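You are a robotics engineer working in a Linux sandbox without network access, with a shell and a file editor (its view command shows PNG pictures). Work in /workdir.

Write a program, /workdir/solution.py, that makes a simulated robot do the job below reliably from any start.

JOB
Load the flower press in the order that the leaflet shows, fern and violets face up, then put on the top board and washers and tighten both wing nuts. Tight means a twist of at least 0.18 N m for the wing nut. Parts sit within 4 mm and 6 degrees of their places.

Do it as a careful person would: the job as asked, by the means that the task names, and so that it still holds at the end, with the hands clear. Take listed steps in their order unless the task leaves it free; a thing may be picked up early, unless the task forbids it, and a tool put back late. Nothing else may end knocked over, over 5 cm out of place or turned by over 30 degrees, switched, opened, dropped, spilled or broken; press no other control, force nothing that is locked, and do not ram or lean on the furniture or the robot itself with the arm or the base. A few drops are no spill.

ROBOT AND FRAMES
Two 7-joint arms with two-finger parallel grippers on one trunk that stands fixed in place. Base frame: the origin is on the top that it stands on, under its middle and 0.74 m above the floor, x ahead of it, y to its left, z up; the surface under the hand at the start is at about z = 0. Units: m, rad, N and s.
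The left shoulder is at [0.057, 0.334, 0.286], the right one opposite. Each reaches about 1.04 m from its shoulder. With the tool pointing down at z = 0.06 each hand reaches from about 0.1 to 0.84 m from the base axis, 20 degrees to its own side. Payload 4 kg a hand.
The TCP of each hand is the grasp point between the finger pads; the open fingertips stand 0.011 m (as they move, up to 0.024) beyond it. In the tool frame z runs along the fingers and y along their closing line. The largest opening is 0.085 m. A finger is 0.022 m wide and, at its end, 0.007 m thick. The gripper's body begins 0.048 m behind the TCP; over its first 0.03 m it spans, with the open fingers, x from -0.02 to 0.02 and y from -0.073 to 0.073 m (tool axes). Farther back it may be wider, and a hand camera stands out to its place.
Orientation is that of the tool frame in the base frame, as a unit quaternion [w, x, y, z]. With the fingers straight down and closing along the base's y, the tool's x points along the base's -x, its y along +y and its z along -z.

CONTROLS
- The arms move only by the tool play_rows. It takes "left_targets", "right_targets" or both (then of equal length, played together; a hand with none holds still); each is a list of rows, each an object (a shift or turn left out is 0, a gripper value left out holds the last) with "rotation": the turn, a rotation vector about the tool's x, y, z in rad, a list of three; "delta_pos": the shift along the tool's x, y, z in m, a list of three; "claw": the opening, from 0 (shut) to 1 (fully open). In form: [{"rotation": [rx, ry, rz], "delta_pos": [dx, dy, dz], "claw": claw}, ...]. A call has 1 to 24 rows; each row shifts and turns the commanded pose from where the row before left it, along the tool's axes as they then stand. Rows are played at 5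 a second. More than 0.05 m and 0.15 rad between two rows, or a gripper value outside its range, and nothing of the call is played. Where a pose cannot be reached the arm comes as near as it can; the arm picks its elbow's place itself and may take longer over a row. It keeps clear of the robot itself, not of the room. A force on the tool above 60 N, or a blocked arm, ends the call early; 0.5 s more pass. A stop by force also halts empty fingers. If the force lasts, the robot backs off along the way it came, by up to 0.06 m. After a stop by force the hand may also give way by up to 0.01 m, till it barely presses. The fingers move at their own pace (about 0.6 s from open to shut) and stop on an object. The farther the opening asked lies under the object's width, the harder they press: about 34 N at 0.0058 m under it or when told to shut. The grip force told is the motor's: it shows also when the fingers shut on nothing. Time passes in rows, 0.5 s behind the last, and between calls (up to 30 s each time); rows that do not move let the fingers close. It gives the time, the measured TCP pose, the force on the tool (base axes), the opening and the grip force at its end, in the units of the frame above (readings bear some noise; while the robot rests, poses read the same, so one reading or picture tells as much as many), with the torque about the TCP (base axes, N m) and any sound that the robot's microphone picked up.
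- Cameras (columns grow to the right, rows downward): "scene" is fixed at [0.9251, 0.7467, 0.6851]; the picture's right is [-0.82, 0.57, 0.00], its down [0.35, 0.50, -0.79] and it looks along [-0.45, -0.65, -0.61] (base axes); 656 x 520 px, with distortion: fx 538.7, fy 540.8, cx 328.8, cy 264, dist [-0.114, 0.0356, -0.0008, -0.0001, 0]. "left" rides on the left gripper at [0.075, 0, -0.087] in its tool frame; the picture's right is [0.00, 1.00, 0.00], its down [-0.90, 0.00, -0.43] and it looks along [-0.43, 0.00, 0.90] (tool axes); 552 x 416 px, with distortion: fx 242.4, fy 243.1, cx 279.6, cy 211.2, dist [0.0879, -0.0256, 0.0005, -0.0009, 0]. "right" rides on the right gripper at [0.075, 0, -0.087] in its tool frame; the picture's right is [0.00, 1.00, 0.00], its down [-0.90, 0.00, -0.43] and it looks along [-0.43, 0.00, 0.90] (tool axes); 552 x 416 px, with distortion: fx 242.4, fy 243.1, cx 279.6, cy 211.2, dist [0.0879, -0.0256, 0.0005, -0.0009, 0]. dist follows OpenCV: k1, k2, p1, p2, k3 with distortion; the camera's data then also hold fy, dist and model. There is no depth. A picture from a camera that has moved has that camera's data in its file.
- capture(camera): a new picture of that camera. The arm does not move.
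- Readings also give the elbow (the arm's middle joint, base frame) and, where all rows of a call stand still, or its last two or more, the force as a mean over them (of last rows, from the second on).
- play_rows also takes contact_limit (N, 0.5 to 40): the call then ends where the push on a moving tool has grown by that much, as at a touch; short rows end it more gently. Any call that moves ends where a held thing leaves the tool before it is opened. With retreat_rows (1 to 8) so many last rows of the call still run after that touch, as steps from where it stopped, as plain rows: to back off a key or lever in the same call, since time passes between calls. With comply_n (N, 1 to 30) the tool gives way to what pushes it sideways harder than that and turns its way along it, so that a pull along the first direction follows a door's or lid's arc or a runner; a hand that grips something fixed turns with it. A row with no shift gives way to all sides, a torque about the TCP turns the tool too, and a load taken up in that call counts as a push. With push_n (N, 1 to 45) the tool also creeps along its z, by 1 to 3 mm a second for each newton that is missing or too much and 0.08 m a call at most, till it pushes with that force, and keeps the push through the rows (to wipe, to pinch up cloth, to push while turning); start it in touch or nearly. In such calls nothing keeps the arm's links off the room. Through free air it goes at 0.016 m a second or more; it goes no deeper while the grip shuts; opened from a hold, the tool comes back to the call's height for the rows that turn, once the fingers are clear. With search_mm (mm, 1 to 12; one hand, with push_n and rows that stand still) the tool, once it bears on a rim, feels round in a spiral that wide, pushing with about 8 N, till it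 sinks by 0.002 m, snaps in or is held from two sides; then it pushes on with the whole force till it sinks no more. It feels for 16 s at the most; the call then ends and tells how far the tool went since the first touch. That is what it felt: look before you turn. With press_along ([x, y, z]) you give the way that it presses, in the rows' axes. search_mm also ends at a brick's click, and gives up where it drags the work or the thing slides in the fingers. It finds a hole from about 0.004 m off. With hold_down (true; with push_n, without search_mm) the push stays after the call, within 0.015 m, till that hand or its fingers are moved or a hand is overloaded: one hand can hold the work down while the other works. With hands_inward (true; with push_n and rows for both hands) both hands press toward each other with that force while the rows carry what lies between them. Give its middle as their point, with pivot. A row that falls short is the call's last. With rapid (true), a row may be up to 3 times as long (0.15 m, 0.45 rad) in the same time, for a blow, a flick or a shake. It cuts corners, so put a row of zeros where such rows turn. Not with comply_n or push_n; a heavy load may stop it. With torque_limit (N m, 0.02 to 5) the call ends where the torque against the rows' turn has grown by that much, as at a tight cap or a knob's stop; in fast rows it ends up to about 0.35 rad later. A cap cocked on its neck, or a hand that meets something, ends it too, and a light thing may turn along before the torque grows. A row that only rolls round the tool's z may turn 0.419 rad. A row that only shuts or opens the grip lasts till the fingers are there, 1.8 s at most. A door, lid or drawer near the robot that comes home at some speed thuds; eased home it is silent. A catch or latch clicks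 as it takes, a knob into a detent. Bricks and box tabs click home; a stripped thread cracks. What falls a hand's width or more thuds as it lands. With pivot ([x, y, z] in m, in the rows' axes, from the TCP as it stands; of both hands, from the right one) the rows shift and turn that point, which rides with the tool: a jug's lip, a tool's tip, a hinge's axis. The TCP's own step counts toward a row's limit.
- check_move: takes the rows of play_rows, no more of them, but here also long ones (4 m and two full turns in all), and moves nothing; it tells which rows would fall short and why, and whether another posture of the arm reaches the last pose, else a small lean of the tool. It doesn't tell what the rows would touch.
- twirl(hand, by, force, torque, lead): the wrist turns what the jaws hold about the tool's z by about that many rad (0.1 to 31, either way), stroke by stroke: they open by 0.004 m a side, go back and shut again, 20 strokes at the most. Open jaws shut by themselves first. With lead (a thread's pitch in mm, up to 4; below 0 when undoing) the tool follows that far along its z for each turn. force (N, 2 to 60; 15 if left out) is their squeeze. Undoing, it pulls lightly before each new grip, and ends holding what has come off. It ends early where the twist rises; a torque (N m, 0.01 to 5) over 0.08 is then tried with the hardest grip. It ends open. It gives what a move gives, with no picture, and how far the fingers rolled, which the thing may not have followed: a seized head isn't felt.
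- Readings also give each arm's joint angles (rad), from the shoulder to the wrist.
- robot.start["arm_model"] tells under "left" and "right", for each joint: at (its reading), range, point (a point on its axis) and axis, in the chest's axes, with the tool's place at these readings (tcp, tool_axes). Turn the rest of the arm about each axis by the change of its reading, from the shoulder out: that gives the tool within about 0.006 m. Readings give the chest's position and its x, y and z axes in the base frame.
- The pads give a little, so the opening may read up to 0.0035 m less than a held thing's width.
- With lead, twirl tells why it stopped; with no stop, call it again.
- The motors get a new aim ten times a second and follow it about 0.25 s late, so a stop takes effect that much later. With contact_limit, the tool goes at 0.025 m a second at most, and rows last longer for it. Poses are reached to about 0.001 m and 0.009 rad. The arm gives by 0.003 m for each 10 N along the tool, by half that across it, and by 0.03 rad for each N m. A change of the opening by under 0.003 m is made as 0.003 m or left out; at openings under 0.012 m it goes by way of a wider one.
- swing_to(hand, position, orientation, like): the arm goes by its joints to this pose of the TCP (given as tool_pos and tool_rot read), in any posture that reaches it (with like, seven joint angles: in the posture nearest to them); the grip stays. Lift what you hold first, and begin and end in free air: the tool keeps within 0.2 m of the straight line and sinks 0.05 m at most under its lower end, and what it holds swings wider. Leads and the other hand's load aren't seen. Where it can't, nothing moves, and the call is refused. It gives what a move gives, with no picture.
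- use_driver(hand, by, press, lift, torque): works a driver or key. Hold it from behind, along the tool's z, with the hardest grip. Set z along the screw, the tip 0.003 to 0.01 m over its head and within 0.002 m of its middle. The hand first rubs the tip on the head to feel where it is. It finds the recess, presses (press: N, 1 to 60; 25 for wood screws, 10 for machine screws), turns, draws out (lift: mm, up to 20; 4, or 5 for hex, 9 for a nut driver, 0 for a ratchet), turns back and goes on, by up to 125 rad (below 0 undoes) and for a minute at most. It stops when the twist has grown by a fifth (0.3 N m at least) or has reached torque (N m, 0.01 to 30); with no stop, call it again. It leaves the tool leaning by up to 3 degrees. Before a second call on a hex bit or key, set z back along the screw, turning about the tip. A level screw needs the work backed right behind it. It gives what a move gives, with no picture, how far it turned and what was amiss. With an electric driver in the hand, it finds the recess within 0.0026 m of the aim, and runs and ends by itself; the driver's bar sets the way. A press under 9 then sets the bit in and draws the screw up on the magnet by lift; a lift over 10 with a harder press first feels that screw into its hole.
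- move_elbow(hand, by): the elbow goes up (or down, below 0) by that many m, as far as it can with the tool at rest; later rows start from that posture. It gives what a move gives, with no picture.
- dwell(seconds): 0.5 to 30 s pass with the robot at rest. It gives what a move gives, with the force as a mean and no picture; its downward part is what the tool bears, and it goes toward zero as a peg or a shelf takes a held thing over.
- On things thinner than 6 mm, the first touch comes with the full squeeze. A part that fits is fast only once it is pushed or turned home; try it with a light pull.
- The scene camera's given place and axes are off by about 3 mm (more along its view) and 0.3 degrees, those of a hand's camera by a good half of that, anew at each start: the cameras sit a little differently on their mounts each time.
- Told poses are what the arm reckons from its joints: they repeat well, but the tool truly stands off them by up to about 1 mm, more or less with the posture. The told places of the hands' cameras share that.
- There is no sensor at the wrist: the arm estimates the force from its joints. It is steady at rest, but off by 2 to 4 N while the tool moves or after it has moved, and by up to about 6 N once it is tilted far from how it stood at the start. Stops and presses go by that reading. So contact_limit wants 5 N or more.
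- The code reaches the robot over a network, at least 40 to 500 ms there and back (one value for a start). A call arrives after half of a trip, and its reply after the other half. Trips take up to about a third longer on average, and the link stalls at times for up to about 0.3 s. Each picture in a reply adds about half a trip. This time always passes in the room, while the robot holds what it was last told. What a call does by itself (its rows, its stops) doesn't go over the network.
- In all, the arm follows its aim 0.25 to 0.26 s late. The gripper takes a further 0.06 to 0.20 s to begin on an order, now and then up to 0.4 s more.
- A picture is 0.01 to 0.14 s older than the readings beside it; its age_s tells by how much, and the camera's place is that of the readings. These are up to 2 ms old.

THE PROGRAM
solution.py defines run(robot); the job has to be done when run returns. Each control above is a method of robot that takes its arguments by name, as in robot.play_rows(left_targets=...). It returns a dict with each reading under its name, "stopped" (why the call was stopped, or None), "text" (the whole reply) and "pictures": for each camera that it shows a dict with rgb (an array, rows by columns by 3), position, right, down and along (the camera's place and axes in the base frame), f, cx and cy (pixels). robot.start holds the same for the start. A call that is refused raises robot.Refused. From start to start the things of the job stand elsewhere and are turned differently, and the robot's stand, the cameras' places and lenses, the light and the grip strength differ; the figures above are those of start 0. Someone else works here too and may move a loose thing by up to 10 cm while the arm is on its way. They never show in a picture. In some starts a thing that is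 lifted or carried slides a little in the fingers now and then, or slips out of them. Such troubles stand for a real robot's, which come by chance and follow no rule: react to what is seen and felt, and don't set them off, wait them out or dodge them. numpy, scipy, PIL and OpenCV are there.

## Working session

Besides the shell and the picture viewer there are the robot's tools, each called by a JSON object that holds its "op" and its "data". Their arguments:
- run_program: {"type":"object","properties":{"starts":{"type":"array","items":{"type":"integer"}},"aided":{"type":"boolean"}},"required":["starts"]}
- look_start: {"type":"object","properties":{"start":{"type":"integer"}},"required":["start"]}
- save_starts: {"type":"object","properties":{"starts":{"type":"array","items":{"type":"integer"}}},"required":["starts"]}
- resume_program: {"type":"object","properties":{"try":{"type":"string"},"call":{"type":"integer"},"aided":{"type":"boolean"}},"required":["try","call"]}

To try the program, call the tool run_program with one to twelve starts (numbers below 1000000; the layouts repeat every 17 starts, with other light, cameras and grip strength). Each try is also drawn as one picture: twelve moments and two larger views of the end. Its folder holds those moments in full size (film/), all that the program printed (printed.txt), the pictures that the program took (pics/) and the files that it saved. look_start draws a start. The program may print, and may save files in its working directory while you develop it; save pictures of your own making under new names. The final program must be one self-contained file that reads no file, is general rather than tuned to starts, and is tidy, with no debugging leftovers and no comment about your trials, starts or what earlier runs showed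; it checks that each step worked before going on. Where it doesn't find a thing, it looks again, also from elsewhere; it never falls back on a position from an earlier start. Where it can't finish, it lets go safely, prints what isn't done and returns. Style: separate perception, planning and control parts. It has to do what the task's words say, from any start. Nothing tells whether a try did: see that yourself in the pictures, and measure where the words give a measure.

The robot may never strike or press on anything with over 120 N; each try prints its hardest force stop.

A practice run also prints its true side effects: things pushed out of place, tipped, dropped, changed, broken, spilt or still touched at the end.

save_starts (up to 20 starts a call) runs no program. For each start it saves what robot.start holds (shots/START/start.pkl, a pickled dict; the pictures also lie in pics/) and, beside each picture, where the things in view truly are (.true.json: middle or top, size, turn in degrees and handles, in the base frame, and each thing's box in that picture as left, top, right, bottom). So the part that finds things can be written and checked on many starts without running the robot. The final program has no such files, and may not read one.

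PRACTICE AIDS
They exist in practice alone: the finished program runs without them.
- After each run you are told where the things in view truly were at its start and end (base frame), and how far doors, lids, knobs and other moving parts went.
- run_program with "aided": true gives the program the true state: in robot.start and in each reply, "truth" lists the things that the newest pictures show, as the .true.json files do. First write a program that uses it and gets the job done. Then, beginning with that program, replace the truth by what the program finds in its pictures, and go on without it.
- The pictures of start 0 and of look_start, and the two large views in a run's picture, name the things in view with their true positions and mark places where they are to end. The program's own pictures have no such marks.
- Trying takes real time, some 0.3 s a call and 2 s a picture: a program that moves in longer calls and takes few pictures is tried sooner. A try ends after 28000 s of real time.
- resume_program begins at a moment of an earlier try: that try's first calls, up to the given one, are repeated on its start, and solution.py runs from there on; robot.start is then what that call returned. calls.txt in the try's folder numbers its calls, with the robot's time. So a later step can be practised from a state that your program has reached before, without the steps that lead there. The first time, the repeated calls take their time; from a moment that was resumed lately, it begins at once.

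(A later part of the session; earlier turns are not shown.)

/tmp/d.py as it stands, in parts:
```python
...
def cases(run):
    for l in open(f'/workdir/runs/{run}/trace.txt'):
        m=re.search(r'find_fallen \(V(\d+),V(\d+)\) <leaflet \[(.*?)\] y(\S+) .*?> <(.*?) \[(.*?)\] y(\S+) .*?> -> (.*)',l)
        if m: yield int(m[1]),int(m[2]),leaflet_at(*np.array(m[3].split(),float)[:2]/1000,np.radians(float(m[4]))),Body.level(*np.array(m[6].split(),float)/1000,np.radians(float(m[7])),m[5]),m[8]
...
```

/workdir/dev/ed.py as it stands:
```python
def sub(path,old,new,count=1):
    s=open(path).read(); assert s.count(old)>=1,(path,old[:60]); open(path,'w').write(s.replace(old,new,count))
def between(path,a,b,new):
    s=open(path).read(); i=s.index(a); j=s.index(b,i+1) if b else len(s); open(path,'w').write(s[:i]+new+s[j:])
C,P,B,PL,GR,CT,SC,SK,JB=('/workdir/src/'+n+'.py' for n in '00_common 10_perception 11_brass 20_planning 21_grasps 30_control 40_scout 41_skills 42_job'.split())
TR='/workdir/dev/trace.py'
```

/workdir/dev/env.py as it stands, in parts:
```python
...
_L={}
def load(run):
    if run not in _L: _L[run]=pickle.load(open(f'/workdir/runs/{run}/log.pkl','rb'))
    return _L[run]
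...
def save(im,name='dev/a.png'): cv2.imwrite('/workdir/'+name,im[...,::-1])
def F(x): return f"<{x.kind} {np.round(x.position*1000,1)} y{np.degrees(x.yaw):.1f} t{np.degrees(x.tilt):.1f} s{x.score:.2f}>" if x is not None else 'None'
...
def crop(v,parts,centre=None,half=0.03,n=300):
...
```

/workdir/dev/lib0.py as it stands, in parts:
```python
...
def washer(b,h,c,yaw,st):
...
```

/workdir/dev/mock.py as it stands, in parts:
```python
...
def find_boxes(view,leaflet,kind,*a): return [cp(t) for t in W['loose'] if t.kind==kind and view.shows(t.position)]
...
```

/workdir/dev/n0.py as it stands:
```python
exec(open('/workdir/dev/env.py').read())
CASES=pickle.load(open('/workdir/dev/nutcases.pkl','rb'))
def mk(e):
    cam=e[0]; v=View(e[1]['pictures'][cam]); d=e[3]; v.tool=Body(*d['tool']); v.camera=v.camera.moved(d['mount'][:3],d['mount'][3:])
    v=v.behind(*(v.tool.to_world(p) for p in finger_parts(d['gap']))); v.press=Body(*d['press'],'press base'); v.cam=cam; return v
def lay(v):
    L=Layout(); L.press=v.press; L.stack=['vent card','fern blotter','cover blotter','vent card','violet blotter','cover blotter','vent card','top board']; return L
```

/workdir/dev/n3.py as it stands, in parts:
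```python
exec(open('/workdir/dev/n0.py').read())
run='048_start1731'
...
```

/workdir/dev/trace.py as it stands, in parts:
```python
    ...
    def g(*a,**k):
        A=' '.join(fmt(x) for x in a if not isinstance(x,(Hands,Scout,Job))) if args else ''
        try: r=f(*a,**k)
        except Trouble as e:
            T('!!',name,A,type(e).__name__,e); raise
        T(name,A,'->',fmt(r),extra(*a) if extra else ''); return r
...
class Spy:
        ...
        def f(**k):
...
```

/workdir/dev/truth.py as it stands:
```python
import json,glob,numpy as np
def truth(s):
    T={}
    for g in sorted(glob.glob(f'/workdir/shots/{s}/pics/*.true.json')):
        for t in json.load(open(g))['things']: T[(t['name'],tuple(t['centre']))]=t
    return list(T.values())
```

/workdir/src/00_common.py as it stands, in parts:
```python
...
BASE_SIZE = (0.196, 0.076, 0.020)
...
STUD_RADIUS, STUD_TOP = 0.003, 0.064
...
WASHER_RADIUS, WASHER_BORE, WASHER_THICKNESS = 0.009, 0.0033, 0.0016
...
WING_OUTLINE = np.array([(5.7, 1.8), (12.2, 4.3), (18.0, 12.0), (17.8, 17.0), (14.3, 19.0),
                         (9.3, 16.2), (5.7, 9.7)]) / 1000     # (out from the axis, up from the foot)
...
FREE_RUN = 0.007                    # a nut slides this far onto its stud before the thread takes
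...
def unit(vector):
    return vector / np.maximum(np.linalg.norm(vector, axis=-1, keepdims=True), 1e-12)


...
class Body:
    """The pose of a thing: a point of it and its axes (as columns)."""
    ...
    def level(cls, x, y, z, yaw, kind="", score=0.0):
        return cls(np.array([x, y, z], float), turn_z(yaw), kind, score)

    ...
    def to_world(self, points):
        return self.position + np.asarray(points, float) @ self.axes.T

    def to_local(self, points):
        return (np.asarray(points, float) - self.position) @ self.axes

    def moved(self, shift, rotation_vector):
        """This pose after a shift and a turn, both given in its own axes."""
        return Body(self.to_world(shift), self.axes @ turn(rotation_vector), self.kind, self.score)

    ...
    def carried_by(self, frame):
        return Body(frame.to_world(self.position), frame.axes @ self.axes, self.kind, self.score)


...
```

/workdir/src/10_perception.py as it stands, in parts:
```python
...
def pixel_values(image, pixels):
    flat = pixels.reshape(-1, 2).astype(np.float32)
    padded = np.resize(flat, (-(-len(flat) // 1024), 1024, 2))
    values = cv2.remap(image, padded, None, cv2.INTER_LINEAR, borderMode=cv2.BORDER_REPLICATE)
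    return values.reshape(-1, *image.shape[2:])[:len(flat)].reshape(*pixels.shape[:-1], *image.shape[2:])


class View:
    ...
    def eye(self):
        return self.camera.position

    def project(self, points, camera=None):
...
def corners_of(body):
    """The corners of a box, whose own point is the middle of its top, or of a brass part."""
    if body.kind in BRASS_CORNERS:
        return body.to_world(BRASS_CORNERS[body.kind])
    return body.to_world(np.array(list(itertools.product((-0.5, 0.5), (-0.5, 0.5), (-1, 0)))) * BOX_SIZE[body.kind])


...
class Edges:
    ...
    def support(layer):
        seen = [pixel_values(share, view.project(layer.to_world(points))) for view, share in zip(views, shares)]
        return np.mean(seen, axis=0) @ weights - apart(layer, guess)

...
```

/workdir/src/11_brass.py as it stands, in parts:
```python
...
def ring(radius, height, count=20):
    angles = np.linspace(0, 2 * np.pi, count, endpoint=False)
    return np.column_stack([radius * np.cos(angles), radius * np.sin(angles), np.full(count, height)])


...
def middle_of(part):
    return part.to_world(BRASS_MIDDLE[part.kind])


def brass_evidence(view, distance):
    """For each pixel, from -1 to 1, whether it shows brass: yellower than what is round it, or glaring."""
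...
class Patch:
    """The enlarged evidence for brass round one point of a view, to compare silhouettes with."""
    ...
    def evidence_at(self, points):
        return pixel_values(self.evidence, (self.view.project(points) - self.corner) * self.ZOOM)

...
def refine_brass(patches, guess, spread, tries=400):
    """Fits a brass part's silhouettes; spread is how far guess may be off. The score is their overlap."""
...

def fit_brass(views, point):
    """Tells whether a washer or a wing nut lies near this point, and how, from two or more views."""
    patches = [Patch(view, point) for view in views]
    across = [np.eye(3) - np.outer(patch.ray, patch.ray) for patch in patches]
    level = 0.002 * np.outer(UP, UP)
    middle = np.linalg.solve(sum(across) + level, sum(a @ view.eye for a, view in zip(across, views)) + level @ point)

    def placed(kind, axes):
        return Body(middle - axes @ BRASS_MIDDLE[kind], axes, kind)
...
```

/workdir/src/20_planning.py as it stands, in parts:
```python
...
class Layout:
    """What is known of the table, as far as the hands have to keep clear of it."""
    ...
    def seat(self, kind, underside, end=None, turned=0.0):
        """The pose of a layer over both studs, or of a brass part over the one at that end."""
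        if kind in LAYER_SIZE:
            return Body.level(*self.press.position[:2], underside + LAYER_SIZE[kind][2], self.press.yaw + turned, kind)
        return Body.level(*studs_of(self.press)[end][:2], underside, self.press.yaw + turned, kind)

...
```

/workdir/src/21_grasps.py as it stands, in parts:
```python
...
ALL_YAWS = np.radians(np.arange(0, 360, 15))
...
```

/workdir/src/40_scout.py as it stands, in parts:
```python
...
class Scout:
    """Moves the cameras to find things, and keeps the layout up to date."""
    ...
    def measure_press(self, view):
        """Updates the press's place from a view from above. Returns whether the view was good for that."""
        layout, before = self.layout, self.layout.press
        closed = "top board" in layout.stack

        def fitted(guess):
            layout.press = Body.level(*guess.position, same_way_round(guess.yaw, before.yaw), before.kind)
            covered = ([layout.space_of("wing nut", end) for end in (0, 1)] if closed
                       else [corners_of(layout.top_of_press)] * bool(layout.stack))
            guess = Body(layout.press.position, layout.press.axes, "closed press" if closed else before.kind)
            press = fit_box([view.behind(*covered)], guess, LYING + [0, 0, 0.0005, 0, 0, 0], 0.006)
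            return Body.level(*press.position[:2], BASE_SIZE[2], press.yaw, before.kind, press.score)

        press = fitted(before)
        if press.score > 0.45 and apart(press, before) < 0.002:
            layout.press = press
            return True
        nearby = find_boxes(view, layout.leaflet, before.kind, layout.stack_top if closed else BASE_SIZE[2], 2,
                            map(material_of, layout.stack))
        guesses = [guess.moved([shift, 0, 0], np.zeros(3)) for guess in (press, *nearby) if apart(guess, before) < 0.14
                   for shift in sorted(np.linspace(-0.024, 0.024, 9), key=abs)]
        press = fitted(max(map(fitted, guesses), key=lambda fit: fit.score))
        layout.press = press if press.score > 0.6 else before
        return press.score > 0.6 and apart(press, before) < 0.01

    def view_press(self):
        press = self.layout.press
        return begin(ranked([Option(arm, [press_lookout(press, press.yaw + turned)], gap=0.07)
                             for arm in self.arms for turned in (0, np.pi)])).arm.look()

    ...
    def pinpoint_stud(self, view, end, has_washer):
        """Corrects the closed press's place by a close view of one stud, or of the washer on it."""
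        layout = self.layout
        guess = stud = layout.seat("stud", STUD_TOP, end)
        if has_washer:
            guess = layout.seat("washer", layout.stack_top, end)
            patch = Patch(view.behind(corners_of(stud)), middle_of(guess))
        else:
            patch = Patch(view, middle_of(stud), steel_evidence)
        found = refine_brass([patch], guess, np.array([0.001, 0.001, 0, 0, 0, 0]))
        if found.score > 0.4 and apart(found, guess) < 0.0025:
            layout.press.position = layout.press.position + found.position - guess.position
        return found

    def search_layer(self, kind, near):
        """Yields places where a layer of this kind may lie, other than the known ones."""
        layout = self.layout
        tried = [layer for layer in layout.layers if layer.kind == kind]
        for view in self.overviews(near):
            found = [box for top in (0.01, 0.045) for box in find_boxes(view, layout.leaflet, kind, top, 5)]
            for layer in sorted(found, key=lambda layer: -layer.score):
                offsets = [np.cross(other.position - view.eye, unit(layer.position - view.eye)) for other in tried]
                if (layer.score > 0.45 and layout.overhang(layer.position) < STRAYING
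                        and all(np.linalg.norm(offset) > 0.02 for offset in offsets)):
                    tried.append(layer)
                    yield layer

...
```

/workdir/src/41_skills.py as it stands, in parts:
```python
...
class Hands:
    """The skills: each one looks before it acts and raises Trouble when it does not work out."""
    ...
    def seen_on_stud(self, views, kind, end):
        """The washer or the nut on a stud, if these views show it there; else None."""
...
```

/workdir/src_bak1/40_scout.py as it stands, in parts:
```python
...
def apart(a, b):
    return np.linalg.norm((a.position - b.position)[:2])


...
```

```bash
cd /workdir; cp -r src src_bak10; grep -n "def stop_poses" -B1 -A24 src/21_grasps.py; grep -n "STOP_GAP\|STOP_.* =" src/2*.py | head -5; grep -n "def straddle" -A14 src/30_control.py; grep -n "def lower" -A16 src/30_control.py; for s in $(seq 1724 1735); do f=runs/048_start$s/trace.txt; echo -n "$s passes $(grep -c 'tighten .*======' $f) wall $(tail -3 $f | grep -oE ' w +[0-9]+' | tail -1) yaw: "; awk '/@call.*tighten/{f=1} f&&/measure_press/' $f | grep -oE ' y-?[0-9.]+' | head -14 | tr '\n' ' '; echo; done; echo; grep -h -A3 "feel_round" runs/04[468]_start*/trace.txt | grep "feel_round\|has_gone_on\|watch_held" | cut -c1-130; for d in $(ls runs | cut -c1-3 | uniq | tail -14); do echo -n "$d n=$(ls -d runs/${d}_* | wc -l): "; for f in runs/${d}_*/trace.txt; do tail -3 $f | grep -oE '^ *[0-9.]+ w +[0-9]+' | tail -1 | awk '{printf "%d/%d ",$1,$3}'; done; echo; done
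```

```text
344-
345:def stop_poses(layout, stud):
346-    """Poses for fingers that keep the press from turning along with the nut on this stud.
347-
348-    They stand beside the far end of the top board, on the side that it would swing to.
349-    """
350-    away = unit((layout.press.position - stud) * [1, 1, 0])
351-    aside, poses = np.cross(away, UP), []
352-    for yaw, pitch in itertools.product(layout.press.yaw + ALL_YAWS, (0, 0.25, -0.25, 0.5, -0.5)):
353-        pose = np.array([0, 0, 0, yaw, pitch, 0])
354-        points = fingertip_points(STOP_GAP) @ tool_axes(pose).T
355-        points = points[np.argsort(points @ aside)]
356-        bearing = points[points[:, 2] < points[:, 2].min() + 0.014][0]
357-        place = layout.press.position * [1, 1, 0] + 0.082 * away + (LAYER_SIZE["top board"][1] / 2 + 0.0025) * aside
358-        if (bearing - points[0]) @ aside < 0.004:
359-            poses.append(shifted(pose, place + (layout.stack_top - 0.014) * UP - [*bearing[:2], points[:, 2].min()]))
360-    return poses
361-
362-
363-def nut_strokes(nut, seat, side):
364-    """(cost, first pose, poses of a stroke) for turning a nut on its stud, with the pads on both sides of its hub."""
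365-    hub = [*nut.position[:2], seat + 0.0045 + fingertip_depth(2 * HUB_RADIUS)]
366-    strokes = []
367-    for last in ALL_YAWS:
368-        stroke = [np.array([*hub, last + angle, 0, 0]) for angle in np.linspace(np.pi, -FEELING_TURN, 8)]
369-        off_centre = abs(reference_posture(side, stroke[3][None])[4][0] % (2 * np.pi) - np.pi)
src/21_grasps.py:17:STOP_GAP = 0.006
src/21_grasps.py:354:        points = fingertip_points(STOP_GAP) @ tool_axes(pose).T
246:    def straddle(self, grasp):
247-        """Goes down to a grasp from just above it, with open fingers."""
248-        self.go(raised(grasp.pose, 0.022), gap=grasp.opening)
249-        self.settle(raised(grasp.pose, 0.022))
250-        if self.lower(raised(grasp.pose, 0.003 * grasp.feel)) > 0.003:
251-            self.rise(0.05)
252-            raise Trouble("the fingers met something")
253-
254-    def close_on(self, grasp, thing):
255-        """Takes hold. For a thin thing on level ground, the fingertips slide on that ground as they shut."""
256-        self.straddle(grasp)
257-        if grasp.feel:
258-            self.lower(raised(grasp.pose, -0.009), step=0.0015)
259-            self.rise(fingertip_depth(grasp.width) - fingertip_depth(grasp.opening) - PRELOAD)
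260-        self.shut(grasp.width, grasp.squeeze, pause=3 * grasp.feel)
165:    def lower(self, pose, step=0.005):
166-        """Goes down to a nearby pose, but stops at a touch. Returns how far above that pose it is."""
167-        self.move([near_to(self.command, pose)], step=step, contact_limit=TOUCH_FORCE)
168-        return self.pose[2] - pose[2]
169-
170-    def feel_round(self):
171-        """Presses down lightly and searches in a spiral till what the hand holds sinks in."""
172-        self.play([{}, {}], push_n=4, search_mm=5, press_along=(-UP @ self.frame.axes).tolist())
173-        self.command = self.pose
174-
175-    def can_follow(self, waypoints):
176-        """Asks the robot whether the arm would get along this way."""
177-        coarseness = max(1.0, path_rows([self.command, *waypoints]) / 18)
178-        poses = path_poses([self.command, *waypoints], ROW_SHIFT * coarseness, ROW_TURN * coarseness)
179-        return len(poses) == 1 or "every row is in reach" in self.robot.check_move(
180-            **{f"{self.name}_targets": rows_along(poses)})["text"]
181-
1724 passes 6 wall  w 2395 yaw:  y45.1  y41.6  y39.3  y38.5  y36.2  y35.1 
1725 passes 4 wall  w 2655 yaw:  y110.3  y104.9  y101.5  y99.5 
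1726 passes 4 wall  w 3672 yaw:  y90.0  y83.7  y80.9  y79.2 
1727 passes 5 wall  w 5954 yaw:  y43.6  y42.2  y42.1  y42.2  y37.1  y37.3  y34.2  y32.0  y30.3 
1728 passes 7 wall  w 3608 yaw:  y45.0  y43.3  y42.8  y41.3  y39.3  y37.6  y35.1 
1729 passes 9 wall  w 2737 yaw:  y3.2  y-1.1  y-3.9  y-6.6  y-8.9  y-11.5  y-13.5  y-15.2  y-15.9 
1730 passes 5 wall  w 2776 yaw:  y44.9  y43.0  y39.6  y38.5  y36.1  y34.4  y34.4 
1731 passes 12 wall  w 5837 yaw:  y131.5  y128.2  y124.7  y122.5  y122.5  y139.2  y139.2  y139.3  y139.2  y139.3  y137.3  y137.2  y137.3  y137.2 
1732 passes 5 wall  w 3086 yaw:  y89.7  y83.6  y81.6  y80.6  y79.8 
1733 passes 6 wall  w 6795 yaw:  y131.5  y125.7  y125.7  y124.4  y121.3  y119.6  y118.5  y116.8 
1734 passes 7 wall  w 2843 yaw:  y89.5  y86.0  y85.8  y86.0  y82.5  y81.2  y79.1  y78.3  y78.3  y78.3  y78.3  y76.3  y76.3 
1735 passes 4 wall  w 2909 yaw:  y90.0  y86.2  y84.9  y84.1 

 408.0 w  906 feel_round left -> None [394.9 -29.5  72.9][225.   0.  -0.] F[0.3, 0.2, 2.6]
 408.0 w  912 watch_held left -> (V53,0.0002) <washer [-0.6  0.9 19.4] y-180.0 t178.8 r-0 s0.77> p-0.0
 408.0 w  912 has_gone_on left 0.0006 -> True 
 577.4 w 1241 feel_round right -> None [451.  -84.9  84.6][-69.6  -0.3   0.6] F[-1.3, -0.1, 0.3]
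 577.4 w 1244 watch_held right -> (V74,0.0005) <wing nut [ 0.5 -0.2 27.7] y-89.9 t178.0 r-0 s0.91> p-0.1
 577.4 w 1244 has_gone_on right 0.0017 -> True 
 493.2 w 1087 feel_round left -> None [526.2  91.2  72.6][46.2 -0.5 -0. ] F[2.2, 1.8, 2.0]
 493.2 w 1091 watch_held left -> (V68,0.0004) <washer [ 0.7  0.6 19.1] y180.0 t179.0 r0 s0.70> p-0.1
 493.2 w 1091 has_gone_on left -0.0006 -> True 
 323.6 w  627 feel_round left -> None [387.8  61.3  72.8][112.3   0.3  -0.2] F[1.7, -0.5, 1.6]
 323.6 w  629 watch_held left -> (V50,0.0012) <washer [ 1.  -0.2 17.3] y180.0 t178.4 r-0 s0.69> p0.1
 323.6 w  629 has_gone_on left 0.0023 -> True 
 435.3 w  664 feel_round left -> None [449.2 155.4  78.6][90.2  0.2 -0.3] F[0.5, 0.7, -1.1]
 435.3 w  667 watch_held left -> (V53,0.0007) <washer [ 2.3  0.3 15.2] y-180.0 t178.3 r0 s0.78> p-0.1
 435.3 w  667 has_gone_on left 0.0100 -> False 
 456.4 w  810 !! feel_round left Trouble the washer slipped out of the left hand
 693.0 w 1405 feel_round left -> None [453.5 160.7  72.4][89.8  0.3 -0.3] F[-0.1, -1.0, 1.4]
 693.0 w 1412 watch_held left -> (V89,0.0002) <washer [ 0.2 -0.2 16.6] y180.0 t178.2 r0 s0.80> p0.0
 693.0 w 1412 has_gone_on left 0.0011 -> True 
 457.2 w  703 feel_round right -> None [394.1 -27.4  86.4][-135.2   -0.2   -0.7] F[0.6, 0.9, 0.7]
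 457.2 w  707 watch_held right -> (V70,0.0005) <wing nut [-0.1  0.7 29.4] y-90.1 t178.3 r0 s0.77> p0.2
 457.2 w  707 has_gone_on right 0.0023 -> True 
 377.0 w  610 feel_round left -> None [361.9  64.8  72.3][131.6   0.   -0. ] F[1.3, -0.3, -0.1]
 377.0 w  611 watch_held left -> (V55,0.0024) <washer [-0.1 -0.3 13. ] y180.0 t178.1 r0 s0.77> p0.0
 377.0 w  611 has_gone_on left 0.0044 -> True 
 424.6 w  795 feel_round left -> None [456.2 -43.4  72.7][131.3   0.   -0.4] F[-0.3, 1.4, 1.8]
 424.6 w  798 watch_held left -> (V66,0.0010) <washer [ 0.5 -0.3 16.7] y180.0 t178.0 r-0 s0.76> p-0.0
 424.6 w  798 has_gone_on left 0.0017 -> True 
035 n=4: 802/1148 871/1150 784/1130 933/1294 
036 n=4: 1825/2709 764/2374 580/788 1680/2745 
037 n=4: 762/1142 857/1279 301/460 973/1412 
038 n=4: 411/609 396/574 
039 n=8: 1018/1760 989/1343 601/842 1043/2515 1195/2067 788/1861 1086/1777 710/1370 
040 n=4: 1190/1447 397/602 393/625 666/971 
041 n=4: 425/670 433/652 750/993 1560/2060 
042 n=4: 1449/1836 1235/1996 399/625 294/456 
043 n=4: 440/772 462/768 354/658 303/558 
044 n=12: 877/3000 1144/2964 2555/3848 760/2879 817/3055 760/2660 915/2904 965/2795 928/2876 894/3149 953/2838 1098/3385 
045 n=1: 
046 n=12: 915/2479 840/2662 766/1998 981/2734 849/2198 1117/1656 974/2974 1002/2423 811/2511 840/2473 812/2742 868/2517 
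047 n=1: 1299/3074 
048 n=12: 955/2395 1181/2655 1563/3672 1820/5954 1444/3608 1164/2737 1027/2776 3197/5837 968/3086 1521/6795 1179/2843 991/2909 tail: cannot open 'runs/045_*/trace.txt' for reading: No such file or directory
```

```bash
cd /workdir; cat > dev/w1.py <<'E'
exec(open('/workdir/dev/env.py').read())
import re
out=dict(gone=[],seen=[],low=[],pin=[])
for path in sorted(glob.glob('runs/04[468]_start*')):
    run=path[5:]; last=None; prev=None
    for line in open(path+'/trace.txt'):
        m=re.search(r'watch_held \w+ -> \(V(\d+),.*?\) <washer \[(.*?)\]',line)
        if 'watch_held' in line: last=m
        m=re.search(r'has_gone_on \w+ (\S+) -> (\w+)',line)
        if m and last and m.group(2)=='True': out['gone'].append((run,int(last.group(1)),float(m.group(1)),np.array(last.group(2).split(),float)/1000,load(run)[int(last.group(1))]))
        m=re.search(r'seen_on_stud \(V(\d+)\) washer (\d) -> (.*)',line)
        if m: out['seen'].append((run,int(m.group(1)),int(m.group(2)),m.group(3),load(run)[int(m.group(1))]))
        m=re.search(r'measure_press V(\d+) -> True <.* s(0\.[45]\d)>',line)
        if m: out['low'].append((run,int(m.group(1)),line[line.index('<'):].strip(),load(run)[int(m.group(1))]))
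        m=re.search(r'pinpoint_stud V(\d+) (\d) (\w+) -> (.*)',line)
        if m: out['pin'].append((run,int(m.group(1)),int(m.group(2)),m.group(3)=='True',m.group(4),load(run)[int(m.group(1))]))
    _L.clear()
for k in out: pickle.dump(out[k],open(f'dev/w_{k}.pkl','wb')); print(k,len(out[k]))
E
time python3 dev/w1.py
sed -i 's/^CASES=.*/def cases(n): return pickle.load(open(f"\/workdir\/dev\/{n}.pkl","rb"))/' dev/n0.py
cat > dev/w2.py <<'E'
exec(open('/workdir/dev/n0.py').read())
ims=[]
for run,i,short,pos,e in cases('w_gone'):
    v=mk(e); c=v.tool.to_world(pos)
    im=crop(v,[],c,half=0.018,n=100); cv2.putText(im,f'{run[-4:]} {short*1000:.1f}',(2,10),0,0.35,(255,255,255)); ims.append(im)
while len(ims)%16: ims.append(0*ims[0])
for run,i,end,res,e in cases('w_seen'):
    v=mk(e); L=lay(v)
    im=crop(v,[],L.seat('washer',L.stack_top,end).position,half=0.022,n=100); cv2.putText(im,f'{run[-4:]} {res[:4]}',(2,10),0,0.35,(255,255,255)); ims.append(im)
while len(ims)%16: ims.append(0*ims[0])
save(np.vstack([np.hstack(ims[i:i+16]) for i in range(0,len(ims),16)]))
E
time python3 dev/w2.py
```

```text
Traceback (most recent call last):
  File "/workdir/dev/w1.py", line 16, in <module>
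    if m: out['pin'].append((run,int(m.group(1)),int(m.group(2)),m.group(3)=='True',m.group(4),load(run)[int(m.group(1))]))
                                                                                               ~~~~^^^^^
  File "<string>", line 16, in load
FileNotFoundError: [Errno 2] No such file or directory: '/workdir/runs/044_start1700/log.pkl'

real	0m0.436s
user	0m0.567s
sys	0m0.051s
Traceback (most recent call last):
  File "/workdir/dev/w2.py", line 3, in <module>
    for run,i,short,pos,e in cases('w_gone'):
                             ~~~~~^^^^^^^^^^
  File "<string>", line 2, in cases
FileNotFoundError: [Errno 2] No such file or directory: '/workdir/dev/w_gone.pkl'

real	0m0.356s
user	0m0.504s
sys	0m0.053s
```

View /workdir/dev/a.png

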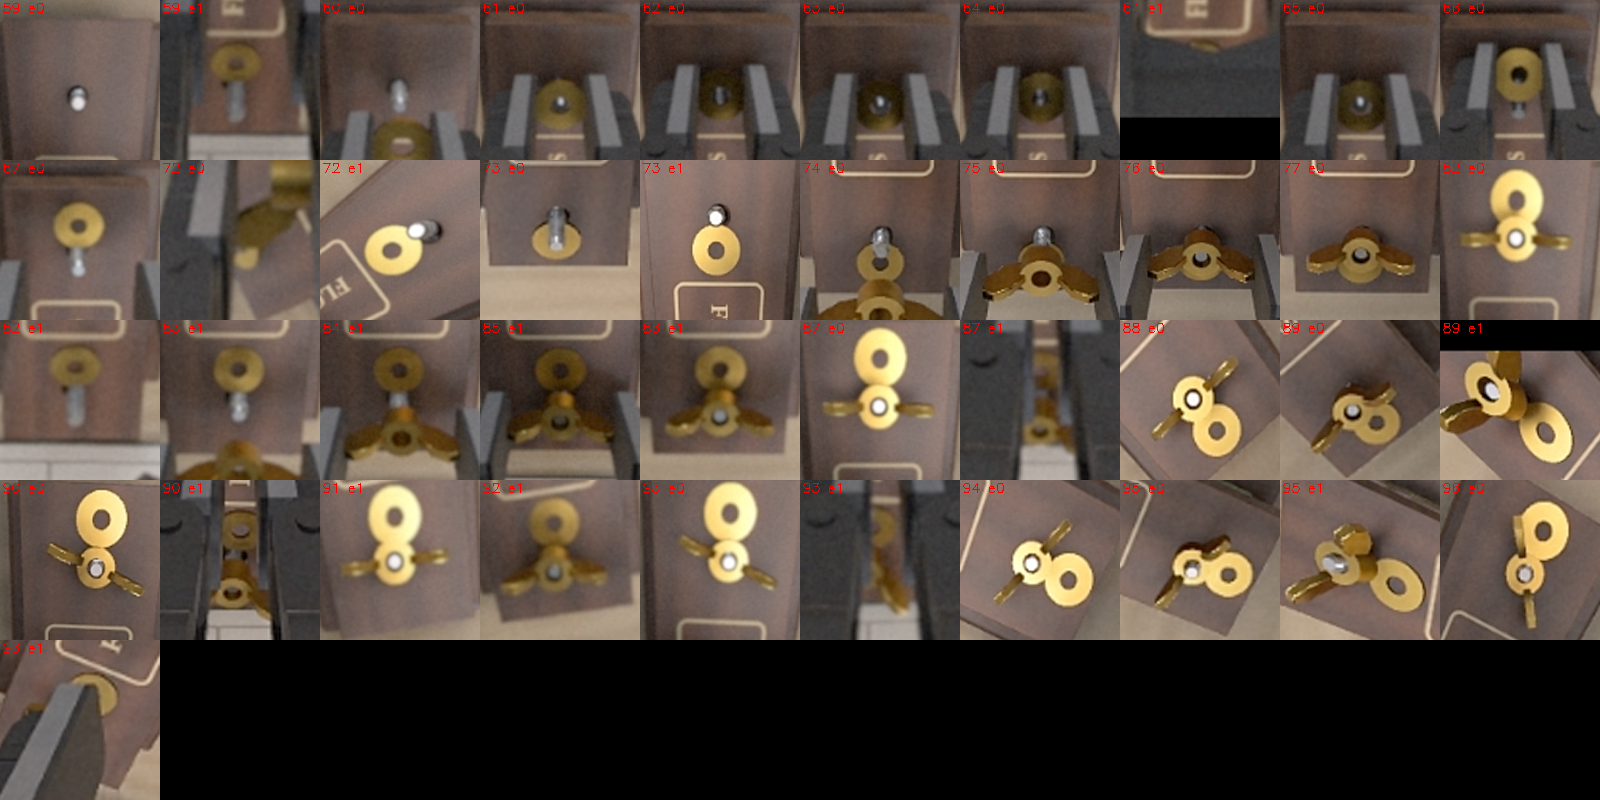

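```bash
cd /workdir; sed -i "s#for path in sorted(glob.glob('runs/04\[468\]_start\*')):#for path in sorted(p[:-8] for p in glob.glob('runs/04[468]_start*/log.pkl')):#" dev/w1.py; time python3 dev/w1.py && time python3 dev/w2.py; df -h /workdir | tail -1
```

```text
gone 49
seen 62
low 9
pin 97
/dev/vda        252G  6.8G   75G   9% /
real	0m1.590s
user	0m0.771s
sys	0m0.945s

real	0m0.580s
user	0m0.733s
sys	0m0.048s
```

View /workdir/dev/a.png

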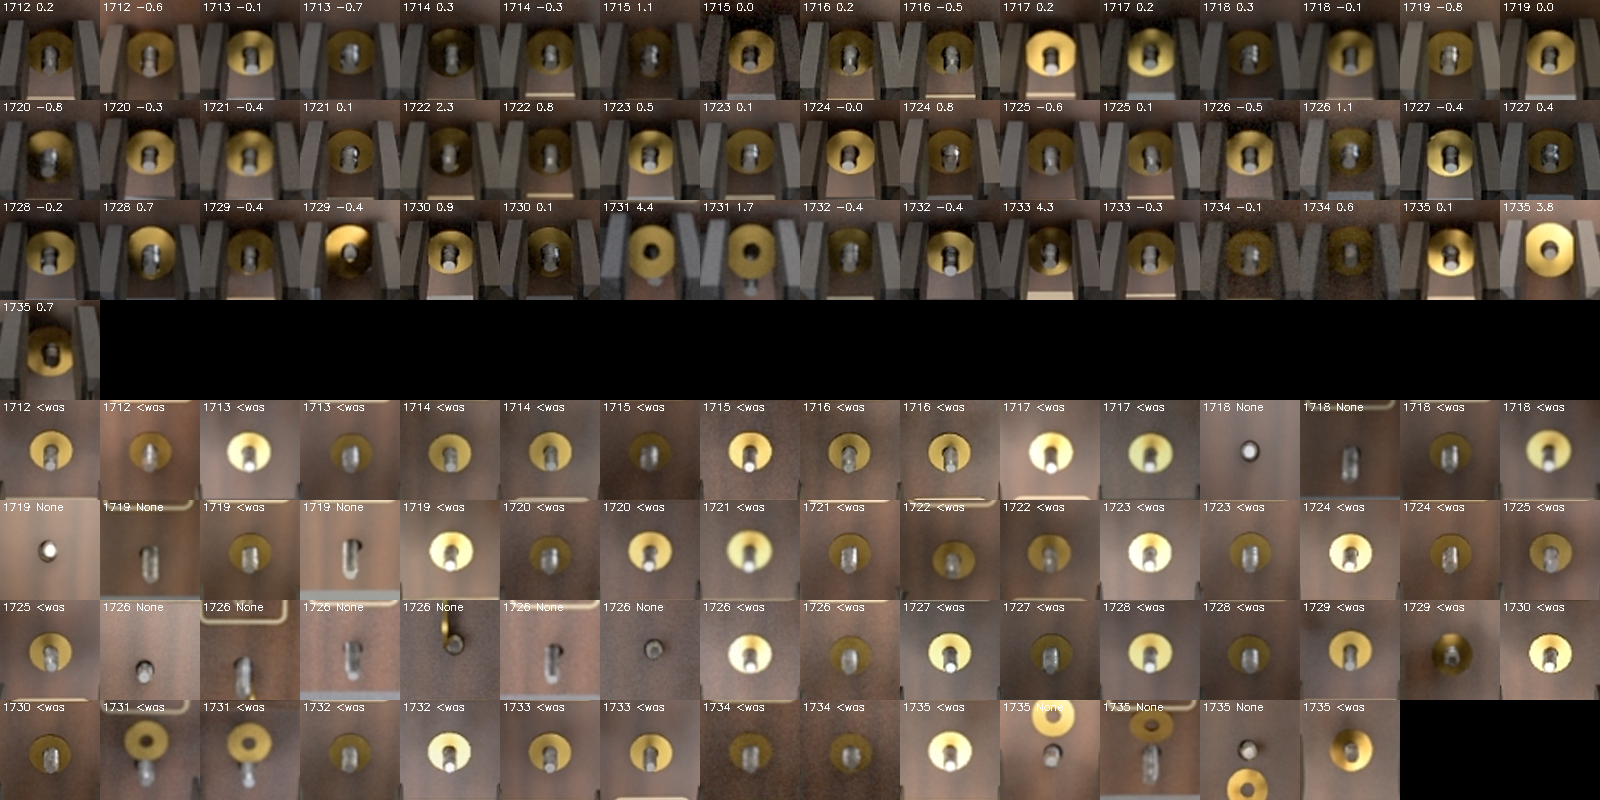

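```bash
cd /workdir; cat > dev/e50.py <<'E'
exec(open('/workdir/dev/ed.py').read())
sub(B,'''def fit_brass(views, point):''','''def stud_through(view, washer):
    """Whether a stud stands up through a washer; from the side it then hides a piece of the ring."""
    behind = unit((washer.position - view.eye) * [1, 1, 0])
    piece = middle_of(washer) + np.outer(np.linspace(0.004, 0.006, 5), behind)
    return pixel_values(brass_evidence(view, view.camera.to_local(washer.position)[2]), view.project(piece)).mean() < 0


def fit_brass(views, point):''')
between(SC,'''        press = fitted(before)
        if press.score > 0.45''','''    def view_press''','''        press = fitted(before)
        found = press.score > 0.45 and apart(press, before) < 0.002
        if not found or press.score < 0.6:
            nearby = find_boxes(view, layout.leaflet, before.kind, layout.stack_top if closed else BASE_SIZE[2], 2,
                                map(material_of, layout.stack))
            guesses = [guess.moved([shift, 0, 0], np.zeros(3)) for guess in (press, *nearby)
                       if apart(guess, before) < 0.14 for shift in sorted(np.linspace(-0.024, 0.024, 9), key=abs)]
            best = fitted(max(map(fitted, guesses), key=lambda fit: fit.score))
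            if best.score > 0.6:
                press, found = best, True
        layout.press = press if found else before
        return found and apart(press, before) < 0.01

''')
between(SC,'''        guess = stud = layout.seat("stud", STUD_TOP, end)''','''    def search_layer''','''        guess = expected = stud = layout.seat("stud", STUD_TOP, end)
        if has_washer:
            guess = expected = layout.seat("washer", layout.stack_top, end)
            patch = Patch(view.behind(corners_of(stud)), middle_of(guess))
        else:
            patch = Patch(view, middle_of(stud), steel_evidence)
            shifts = itertools.product(np.linspace(-0.006, 0.006, 5), repeat=2)
            guess = max((stud.moved([*shift, 0], np.zeros(3)) for shift in shifts), key=patch.support)
        found = refine_brass([patch], guess, np.array([0.001, 0.001, 0, 0, 0, 0]))
        plain = found.score > 0.7 and not has_washer
        if found.score > 0.4 and apart(found, expected) < (0.009 if plain else 0.0025):
            layout.press.position = layout.press.position + found.position - expected.position
        return found

''')
E
python3 dev/e50.py; grep -n "def measure_press" -A32 src/40_scout.py | tail -22; grep -n "def pinpoint_stud" -A22 src/40_scout.py | tail -8
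cat > dev/w3.py <<'E'
exec(open('/workdir/dev/n0.py').read())
import re
def val(view,washer):
    behind = unit((washer.position - view.eye) * [1, 1, 0])
    piece = middle_of(washer) + np.outer(np.linspace(0.004, 0.006, 5), behind)
    return pixel_values(brass_evidence(view, view.camera.to_local(washer.position)[2]), view.project(piece)).mean()
print('gone',' '.join(f"{run[-2:]}:{val(v:=mk(e),Body(v.tool.to_world(pos),np.eye(3),'washer')):.1f}" for run,i,short,pos,e in cases('w_gone')))
o=[]
for run,i,end,res,e in cases('w_seen'):
    v=mk(e); L=lay(v); p=Hands([],L,None).seen_on_stud([v],'washer',end)
    if p: o.append(f"{run[-2:]}:{val(v,p):.1f}/{p.position[2]*1000:.0f}")
print('seen',' '.join(o))
for i in (73,82):
    v=mk(load('048_start1731')[i]); L=lay(v); L.press=Body.level(*{73:(.3987,.0181),82:(.4014,.0175)}[i],0.02,np.radians(131.4),'press base')
    print(i,[F(Hands([],L,None).seen_on_stud([v],'washer',end)) for end in (0,1)])
E
cat > dev/w4.py <<'E'
exec(open('/workdir/dev/n0.py').read())
import re
rng=np.random.default_rng(0)
def held(v,e):
    return v.behind(corners_of(Body(*e[3]['held']).carried_by(v.tool))) if e[3]['held'] else v
o=[]
for run,i,end,hw,res,e in cases('w_pin'):
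    if hw: continue
    v=held(mk(e),e); old=np.array(re.search(r'\[(.*?)\]',res).group(1).split(),float)/1000
    L=lay(mk(e)); f=Scout(None,[],L).pinpoint_stud(v,end,False)
    a=rng.uniform(0,7); L=lay(mk(e)); L.press.position=L.press.position+0.006*np.array([np.cos(a),np.sin(a),0]); g=Scout(None,[],L).pinpoint_stud(v,end,False)
    o.append(f"{run[-2:]}:{np.linalg.norm(f.position-old)*1000:.1f}/{np.linalg.norm(g.position-old)*1000:.1f}/s{f.score:.2f}")
print(' '.join(o))
for run,i,res,e in cases('w_low'):
    v=held(mk(e),e); L=Layout(press=mk(e).press,stack=list(e[3]['stack']))
    ok=Scout(None,[],L).measure_press(v); print(run,i,len(L.stack),res,'->',ok,F(L.press))
E
(python3 dev/w3.py & python3 dev/w4.py; wait); grep -n "    def go" -A14 src/30_control.py; grep -n "    def move" -A14 src/30_control.py; grep -n "MOST_STROKES\|WING_PLAY =\|FEELING_TURN =" src/*.py | head
```

```text
128-            return Body.level(*press.position[:2], BASE_SIZE[2], press.yaw, before.kind, press.score)
129-
130-        press = fitted(before)
131-        found = press.score > 0.45 and apart(press, before) < 0.002
132-        if not found or press.score < 0.6:
133-            nearby = find_boxes(view, layout.leaflet, before.kind, layout.stack_top if closed else BASE_SIZE[2], 2,
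134-                                map(material_of, layout.stack))
135-            guesses = [guess.moved([shift, 0, 0], np.zeros(3)) for guess in (press, *nearby)
136-                       if apart(guess, before) < 0.14 for shift in sorted(np.linspace(-0.024, 0.024, 9), key=abs)]
137-            best = fitted(max(map(fitted, guesses), key=lambda fit: fit.score))
138-            if best.score > 0.6:
139-                press, found = best, True
140-        layout.press = press if found else before
141-        return found and apart(press, before) < 0.01
142-
143-    def view_press(self):
144-        press = self.layout.press
145-        return begin(ranked([Option(arm, [press_lookout(press, press.yaw + turned)], gap=0.07)
146-                             for arm in self.arms for turned in (0, np.pi)])).arm.look()
147-
148-    def locate_press(self):
149-        """Measures the press with an empty hand's camera. Returns the last view."""
184-        return found
185-
186-    def search_layer(self, kind, near):
187-        """Yields places where a layer of this kind may lie, other than the known ones."""
188-        layout = self.layout
189-        tried = [layer for layer in layout.layers if layer.kind == kind]
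190-        for view in self.overviews(near):
191-            found = [box for top in (0.01, 0.045) for box in find_boxes(view, layout.leaflet, kind, top, 5)]
gone 12:-1.0 12:-1.0 13:-1.0 13:-1.0 14:-1.0 14:-1.0 15:-1.0 15:-1.0 16:-1.0 16:-1.0 17:-1.0 17:-1.0 18:-1.0 18:-1.0 19:-1.0 19:-1.0 20:-1.0 20:-1.0 21:-1.0 21:-1.0 22:-1.0 22:-1.0 23:-1.0 23:-1.0 24:-1.0 24:-1.0 25:-1.0 25:-1.0 26:-1.0 26:-1.0 27:-1.0 27:-1.0 28:-1.0 28:-1.0 29:-1.0 29:0.8 30:-1.0 30:-1.0 31:1.0 31:0.6 32:-1.0 32:-1.0 33:-1.0 33:-1.0 34:-1.0 34:-1.0 35:-1.0 35:1.0 35:-0.1
seen 12:-1.0/48 12:-1.0/48 13:-0.6/48 13:-1.0/48 14:-1.0/50 14:-1.0/49 15:-1.0/48 15:-0.9/50 16:-1.0/49 16:-0.9/49 17:-0.2/49 17:-0.9/49 18:-1.0/48 18:-1.0/48 19:-1.0/48 19:-0.2/48 20:-1.0/48 20:-0.9/49 21:-0.9/48 21:-1.0/47 22:-1.0/50 22:-1.0/49 23:0.4/49 23:-1.0/47 24:0.0/49 24:-1.0/48 25:-1.0/49 25:-0.7/49 26:0.1/49 26:-1.0/48 27:-0.4/49 27:-1.0/48 28:-0.8/49 28:-1.0/49 29:-1.0/48 29:-0.0/49 30:0.1/49 30:-1.0/48 31:1.0/48 31:1.0/49 32:-1.0/47 32:-0.5/48 33:-1.0/49 33:-1.0/49 34:-1.0/48 34:-1.0/49 35:-0.1/48 35:0.6/49
73 ['None', 'None']
82 ['None', '<washer [357.1  68.4  42.6] y131.4 t0.0 s0.85>']
12:0.1/0.4/s0.62 12:0.0/0.2/s0.92 13:0.5/0.3/s0.89 13:0.1/0.1/s0.83 14:0.0/0.2/s0.69 14:0.0/0.2/s0.76 15:0.0/0.3/s0.81 15:0.0/0.1/s0.88 16:0.0/0.1/s0.80 16:0.0/0.1/s0.65 17:0.5/0.3/s0.69 17:0.5/0.6/s0.73 18:0.1/0.1/s0.81 18:0.0/0.4/s0.86 19:0.0/0.2/s0.86 19:0.5/0.3/s0.85 20:0.0/0.3/s0.81 20:0.0/0.2/s0.85 21:0.4/0.1/s0.88 21:0.1/0.4/s0.87 22:0.0/0.1/s0.96 22:0.0/0.1/s0.85 23:0.0/0.3/s0.91 23:0.0/0.4/s0.83 24:0.0/0.2/s0.60 24:0.0/0.1/s0.90 25:0.0/0.1/s0.92 25:0.0/0.4/s0.81 26:0.1/0.1/s0.87 26:0.0/0.5/s0.73 26:0.1/0.3/s0.83 27:0.0/0.1/s0.72 27:0.1/0.3/s0.85 28:0.0/0.2/s0.83 28:0.1/0.2/s0.78 29:0.0/0.4/s0.55 29:8.5/13.9/s0.00 30:0.1/0.5/s0.75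 30:0.0/0.3/s0.91 31:0.0/0.2/s0.91 31:1.0/0.9/s0.92 32:0.0/0.2/s0.92 32:0.0/0.7/s0.57 33:0.0/0.1/s0.64 33:0.0/0.5/s0.63 34:0.0/0.1/s0.82 34:0.1/0.1/s0.76 35:0.0/0.2/s0.78 35:6.7/2.0/s0.00 35:8.3/14.3/s0.00
048_start1726 135 8 <press base [454.9  89.8  20. ] y89.8 t0.0 r0 s0.58> -> True <press base [454.9  89.8  20. ] y89.8 t0.0 s0.58>
048_start1727 87 8 <press base [446.1  21.7  20. ] y44.0 t0.0 r0 s0.50> -> True <press base [446.1  21.7  20. ] y44.0 t0.0 s0.50>
048_start1727 121 8 <press base [443.8  17.7  20. ] y30.3 t0.0 r0 s0.58> -> True <press base [443.8  17.7  20. ] y30.3 t0.0 s0.58>
048_start1731 59 8 <press base [405.3  13.2  20. ] y131.3 t0.0 r0 s0.46> -> True <press base [401.4  17.6  20. ] y131.3 t0.0 s0.72>
048_start1734 102 8 <press base [451.8  85.4  20. ] y79.1 t0.0 r0 s0.50> -> True <press base [451.8  85.4  20. ] y79.1 t0.0 s0.50>
048_start1734 107 8 <press base [452.6  85.3  20. ] y78.3 t0.0 r0 s0.50> -> True <press base [452.4  84.4  20. ] y78.3 t0.0 s0.73>
048_start1734 115 8 <press base [451.5  86.6  20. ] y76.3 t0.0 r0 s0.52> -> True <press base [451.5  86.6  20. ] y76.3 t0.0 s0.52>
048_start1734 116 8 <press base [451.4  86.3  20. ] y76.3 t0.0 r0 s0.50> -> True <press base [451.4  86.3  20. ] y76.3 t0.0 s0.50>
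048_start1735 116 8 <press base [450.  -22.4  20. ] y90.0 t0.0 r0 s0.59> -> True <press base [450.  -22.4  20. ] y90.1 t0.0 s0.76>
141:    def go(self, *poses, gap=None, **options):
142-        """Goes straight through these nearby poses."""
143-        stopped = self.move([near_to(self.command, pose) for pose in poses], gap, **options)
144-        if stopped:
145-            raise Trouble(f"the {self.name} arm was stopped: {stopped}")
146-
147-    def rise(self, height, gap=None):
148-        self.go(raised(self.command, height), gap=gap)
149-
150-    def get_clear(self):
151-        """Lifts the hand off the table, aslant if the way straight up is barred."""
152-        for aside in [np.zeros(3), *ring(0.04, 0, 8)]:
153-            goal = shifted(self.command, aside + (TRAVEL_HEIGHT - self.command[2]) * UP)
154-            if self.command[2] < TRAVEL_HEIGHT - 0.015 and (not aside.any() or self.can_follow([goal])):
155-                self.move([goal])
122:    def move(self, waypoints, gap=None, step=ROW_SHIFT, **options):
123-        """Moves along straight legs. Returns why the move was stopped, or None."""
124-        self.parked = False
125-        poses = path_poses([self.command, *waypoints], step)
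126-        if len(poses) == 1:
127-            poses = np.array([self.command, waypoints[-1]])
128-        rows = rows_along(poses)
129-        if gap is not None:
130-            rows[0]["claw"] = gap / MAX_GAP
131-        for first in range(0, len(rows), MAX_ROWS):
132-            stopped = self.play(rows[first:first + MAX_ROWS], **options)["stopped"]
133-            self.command = poses[min(first + MAX_ROWS, len(rows))].copy()
134-            error = self.pose - self.command
135-            if stopped or np.linalg.norm(error[:3]) > 0.012 or np.abs(error[3:]).max() > 0.06:
136-                self.command = self.pose
src/21_grasps.py:19:FEELING_TURN = 0.6                      # how far the hand turns on to feel whether a nut is tight
src/30_control.py:13:WING_PLAY = 0.3                      # the fingers turn at least this far round a hub before they meet its wings
src/30_control.py:14:MOST_STROKES = 24
src/30_control.py:333:        for _ in range(MOST_STROKES):
```

```bash
cd /workdir; cat > dev/n4.py <<'E'
exec(open('/workdir/dev/n0.py').read())
for s,ids,end,res,t,es in cases('nutcases'):
    if s==1731 or not t or not (res.startswith('None') or (s,ids[0]) in [(1727,100),(1733,80)]): continue
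    views=[mk(e) for e in es]; layout=lay(views[0]); kind='wing nut'
    guesses = [layout.seat(kind, height, end, turned) for turned in ALL_YAWS[:12] for height in (STUD_TOP - FREE_RUN - 0.001, layout.stack_top + WASHER_THICKNESS)]
    patches = [Patch(view, middle_of(guesses[0])) for view in views]
    guess = max(guesses, key=lambda guess: sum(patch.support(guess) for patch in patches))
    part = refine_brass(patches, guess, np.array([0.002, 0.002, 0.002, 0, 0, 0.2]))
    wings = part.to_world([[(side * out, 0, up) for out, up in (WING_OUTLINE[2:5] * 0.9)] for side in (1, -1)])
    print(s,ids,F(guess),F(part),apart(part,guess),[p.evidence_at(wings).mean(axis=1) for p in patches])
E
python3 dev/n4.py; for s in $(seq 1724 1735); do f=runs/048_start$s/trace.txt; echo -n "$s: "; awk '/@call.*tighten/{f=1; printf " |"} f&&/measure_nut_on_stud.*->/{match($0,/ y-?[0-9.]+/); printf "%s", substr($0,RSTART,RLENGTH)}' $f | cut -c1-200; echo; done; grep -n "def spin" -A14 src/30_control.py
```

```text
1727 [100, 101] <wing nut [496.9  68.8  49.8] y117.2 t0.0 s0.00> <wing nut [498.9  71.4  51. ] y133.9 t0.0 s0.62> 0.0032814202137724235 [array([1., 1.], dtype=float32), array([0.97, 0.32], dtype=float32)]
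1727 [102, 103] <wing nut [496.9  68.8  49.8] y102.2 t0.0 s0.00> <wing nut [502.3  62.4  51.2] y118.5 t0.0 s0.69> 0.008432409361547766 [array([1., 1.], dtype=float32), array([0.9 , 0.99], dtype=float32)]
1730 [106, 107] <wing nut [384.4 -20.1  49.8] y111.1 t0.0 s0.00> <wing nut [379.  -17.5  46.7] y87.4 t0.0 s0.67> 0.006041237555088917 [array([1., 1.], dtype=float32), array([0.91, 0.91], dtype=float32)]
1733 [80, 81] <wing nut [492.5 -43.5  49.8] y-138.5 t0.0 s0.00> <wing nut [494.1 -41.7  52.8] y-143.8 t0.0 s0.65> 0.0024562375379338034 [array([1., 1.], dtype=float32), array([0.89, 0.61], dtype=float32)]
1733 [82, 83] <wing nut [492.5 -43.5  49.8] y-138.5 t0.0 s0.00> <wing nut [483.2 -47.5  49. ] y-138.5 t0.0 s0.66> 0.010082086948154118 [array([0.99, 1.  ], dtype=float32), array([0.76, 0.89], dtype=float32)]
1724:  | y135.1 | y133.0 | y81.5 y79.0 | y145.6 y93.5 | y77.4 y75.7 | y92.5 y87.5

1725:  | y-162.1 | y-165.4 | y152.7 y149.5 | y158.2 y156.3

1726:  | y175.0 | y176.1 | y148.6 y144.4 | y145.0 y140.8

1727:  | y137.2 | y132.5 y133.9 y118.7 y93.9 | y136.0 y91.6 | y91.8 y86.2 | y90.5 y87.9

1728:  | y131.9 | y134.0 | y147.7 y103.2 | y158.5 y96.7 | y101.0 y90.2 | y95.7 y90.9 | y87.7 y83.7

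1729:  | y91.0 | y88.1 | y94.0 y62.7 | y83.4 y53.0 | y60.4 y51.2 | y50.9 y46.9 | y49.1 y40.1 | y45.6 y43.5 | y39.5 y35.4

1730:  | y134.9 | y134.9 | y146.2 y96.4 | y98.4 y93.5 | y93.5 y87.8 y83.5

1731:  | y-140.8 | y-142.4 | y-166.5 y174.0 y-63.5 | y-157.0 | y-65.6 y-69.8 y-87.4 y-114.9 y-146.9 | y158.1 y144.3 | y-148.6 y-150.4 y-153.1 | y137.9 y128.0 | y-153.9 y-156.9 | y125.1 y-63.1 | y-157.9 y-16

1732:  | y-179.7 | y177.0 | y147.2 y137.7 | y147.3 y146.1 | y137.6 y132.6

1733:  | y-143.8 y-138.4 y177.5 | y-146.8 | y175.6 y170.7 | y-172.4 y176.5 | y170.1 y166.0 | y174.4 y170.8

1734:  | y180.0 | y178.6 | y167.1 y152.4 | y166.0 y139.9 | y150.3 y138.4 | y139.5 y136.3 | y137.1 y132.5

1735:  | y-179.2 | y174.3 | y148.2 y144.9 | y155.4 y151.4

305:    def spin(self, angle, gap=None, step=0.4, **options):
306-        """Sets the fingers, then turns them clockwise about their axis. Returns why that was stopped, or None."""
307-        count = int(np.ceil(abs(angle) / step))
308-        rows = [{"claw": gap / MAX_GAP}] if gap is not None else []
309-        stopped = self.play(rows + [{"rotation": [0.0, 0.0, angle / count]}] * count, **options)["stopped"]
310-        self.command[3] -= angle / 2 if stopped else angle
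311-        if stopped:
312-            self.command = self.pose
313-        return stopped
314-
315-    def feels_tight(self, room, idle, patient):
316-        """Turns on against a nut in small steps. Returns whether it bears well over the twist that is asked for."""
317-        twists = [0.0]
318-        for _ in range(int(room / FEELING_STEP)):
319-            self.spin(FEELING_STEP)
```

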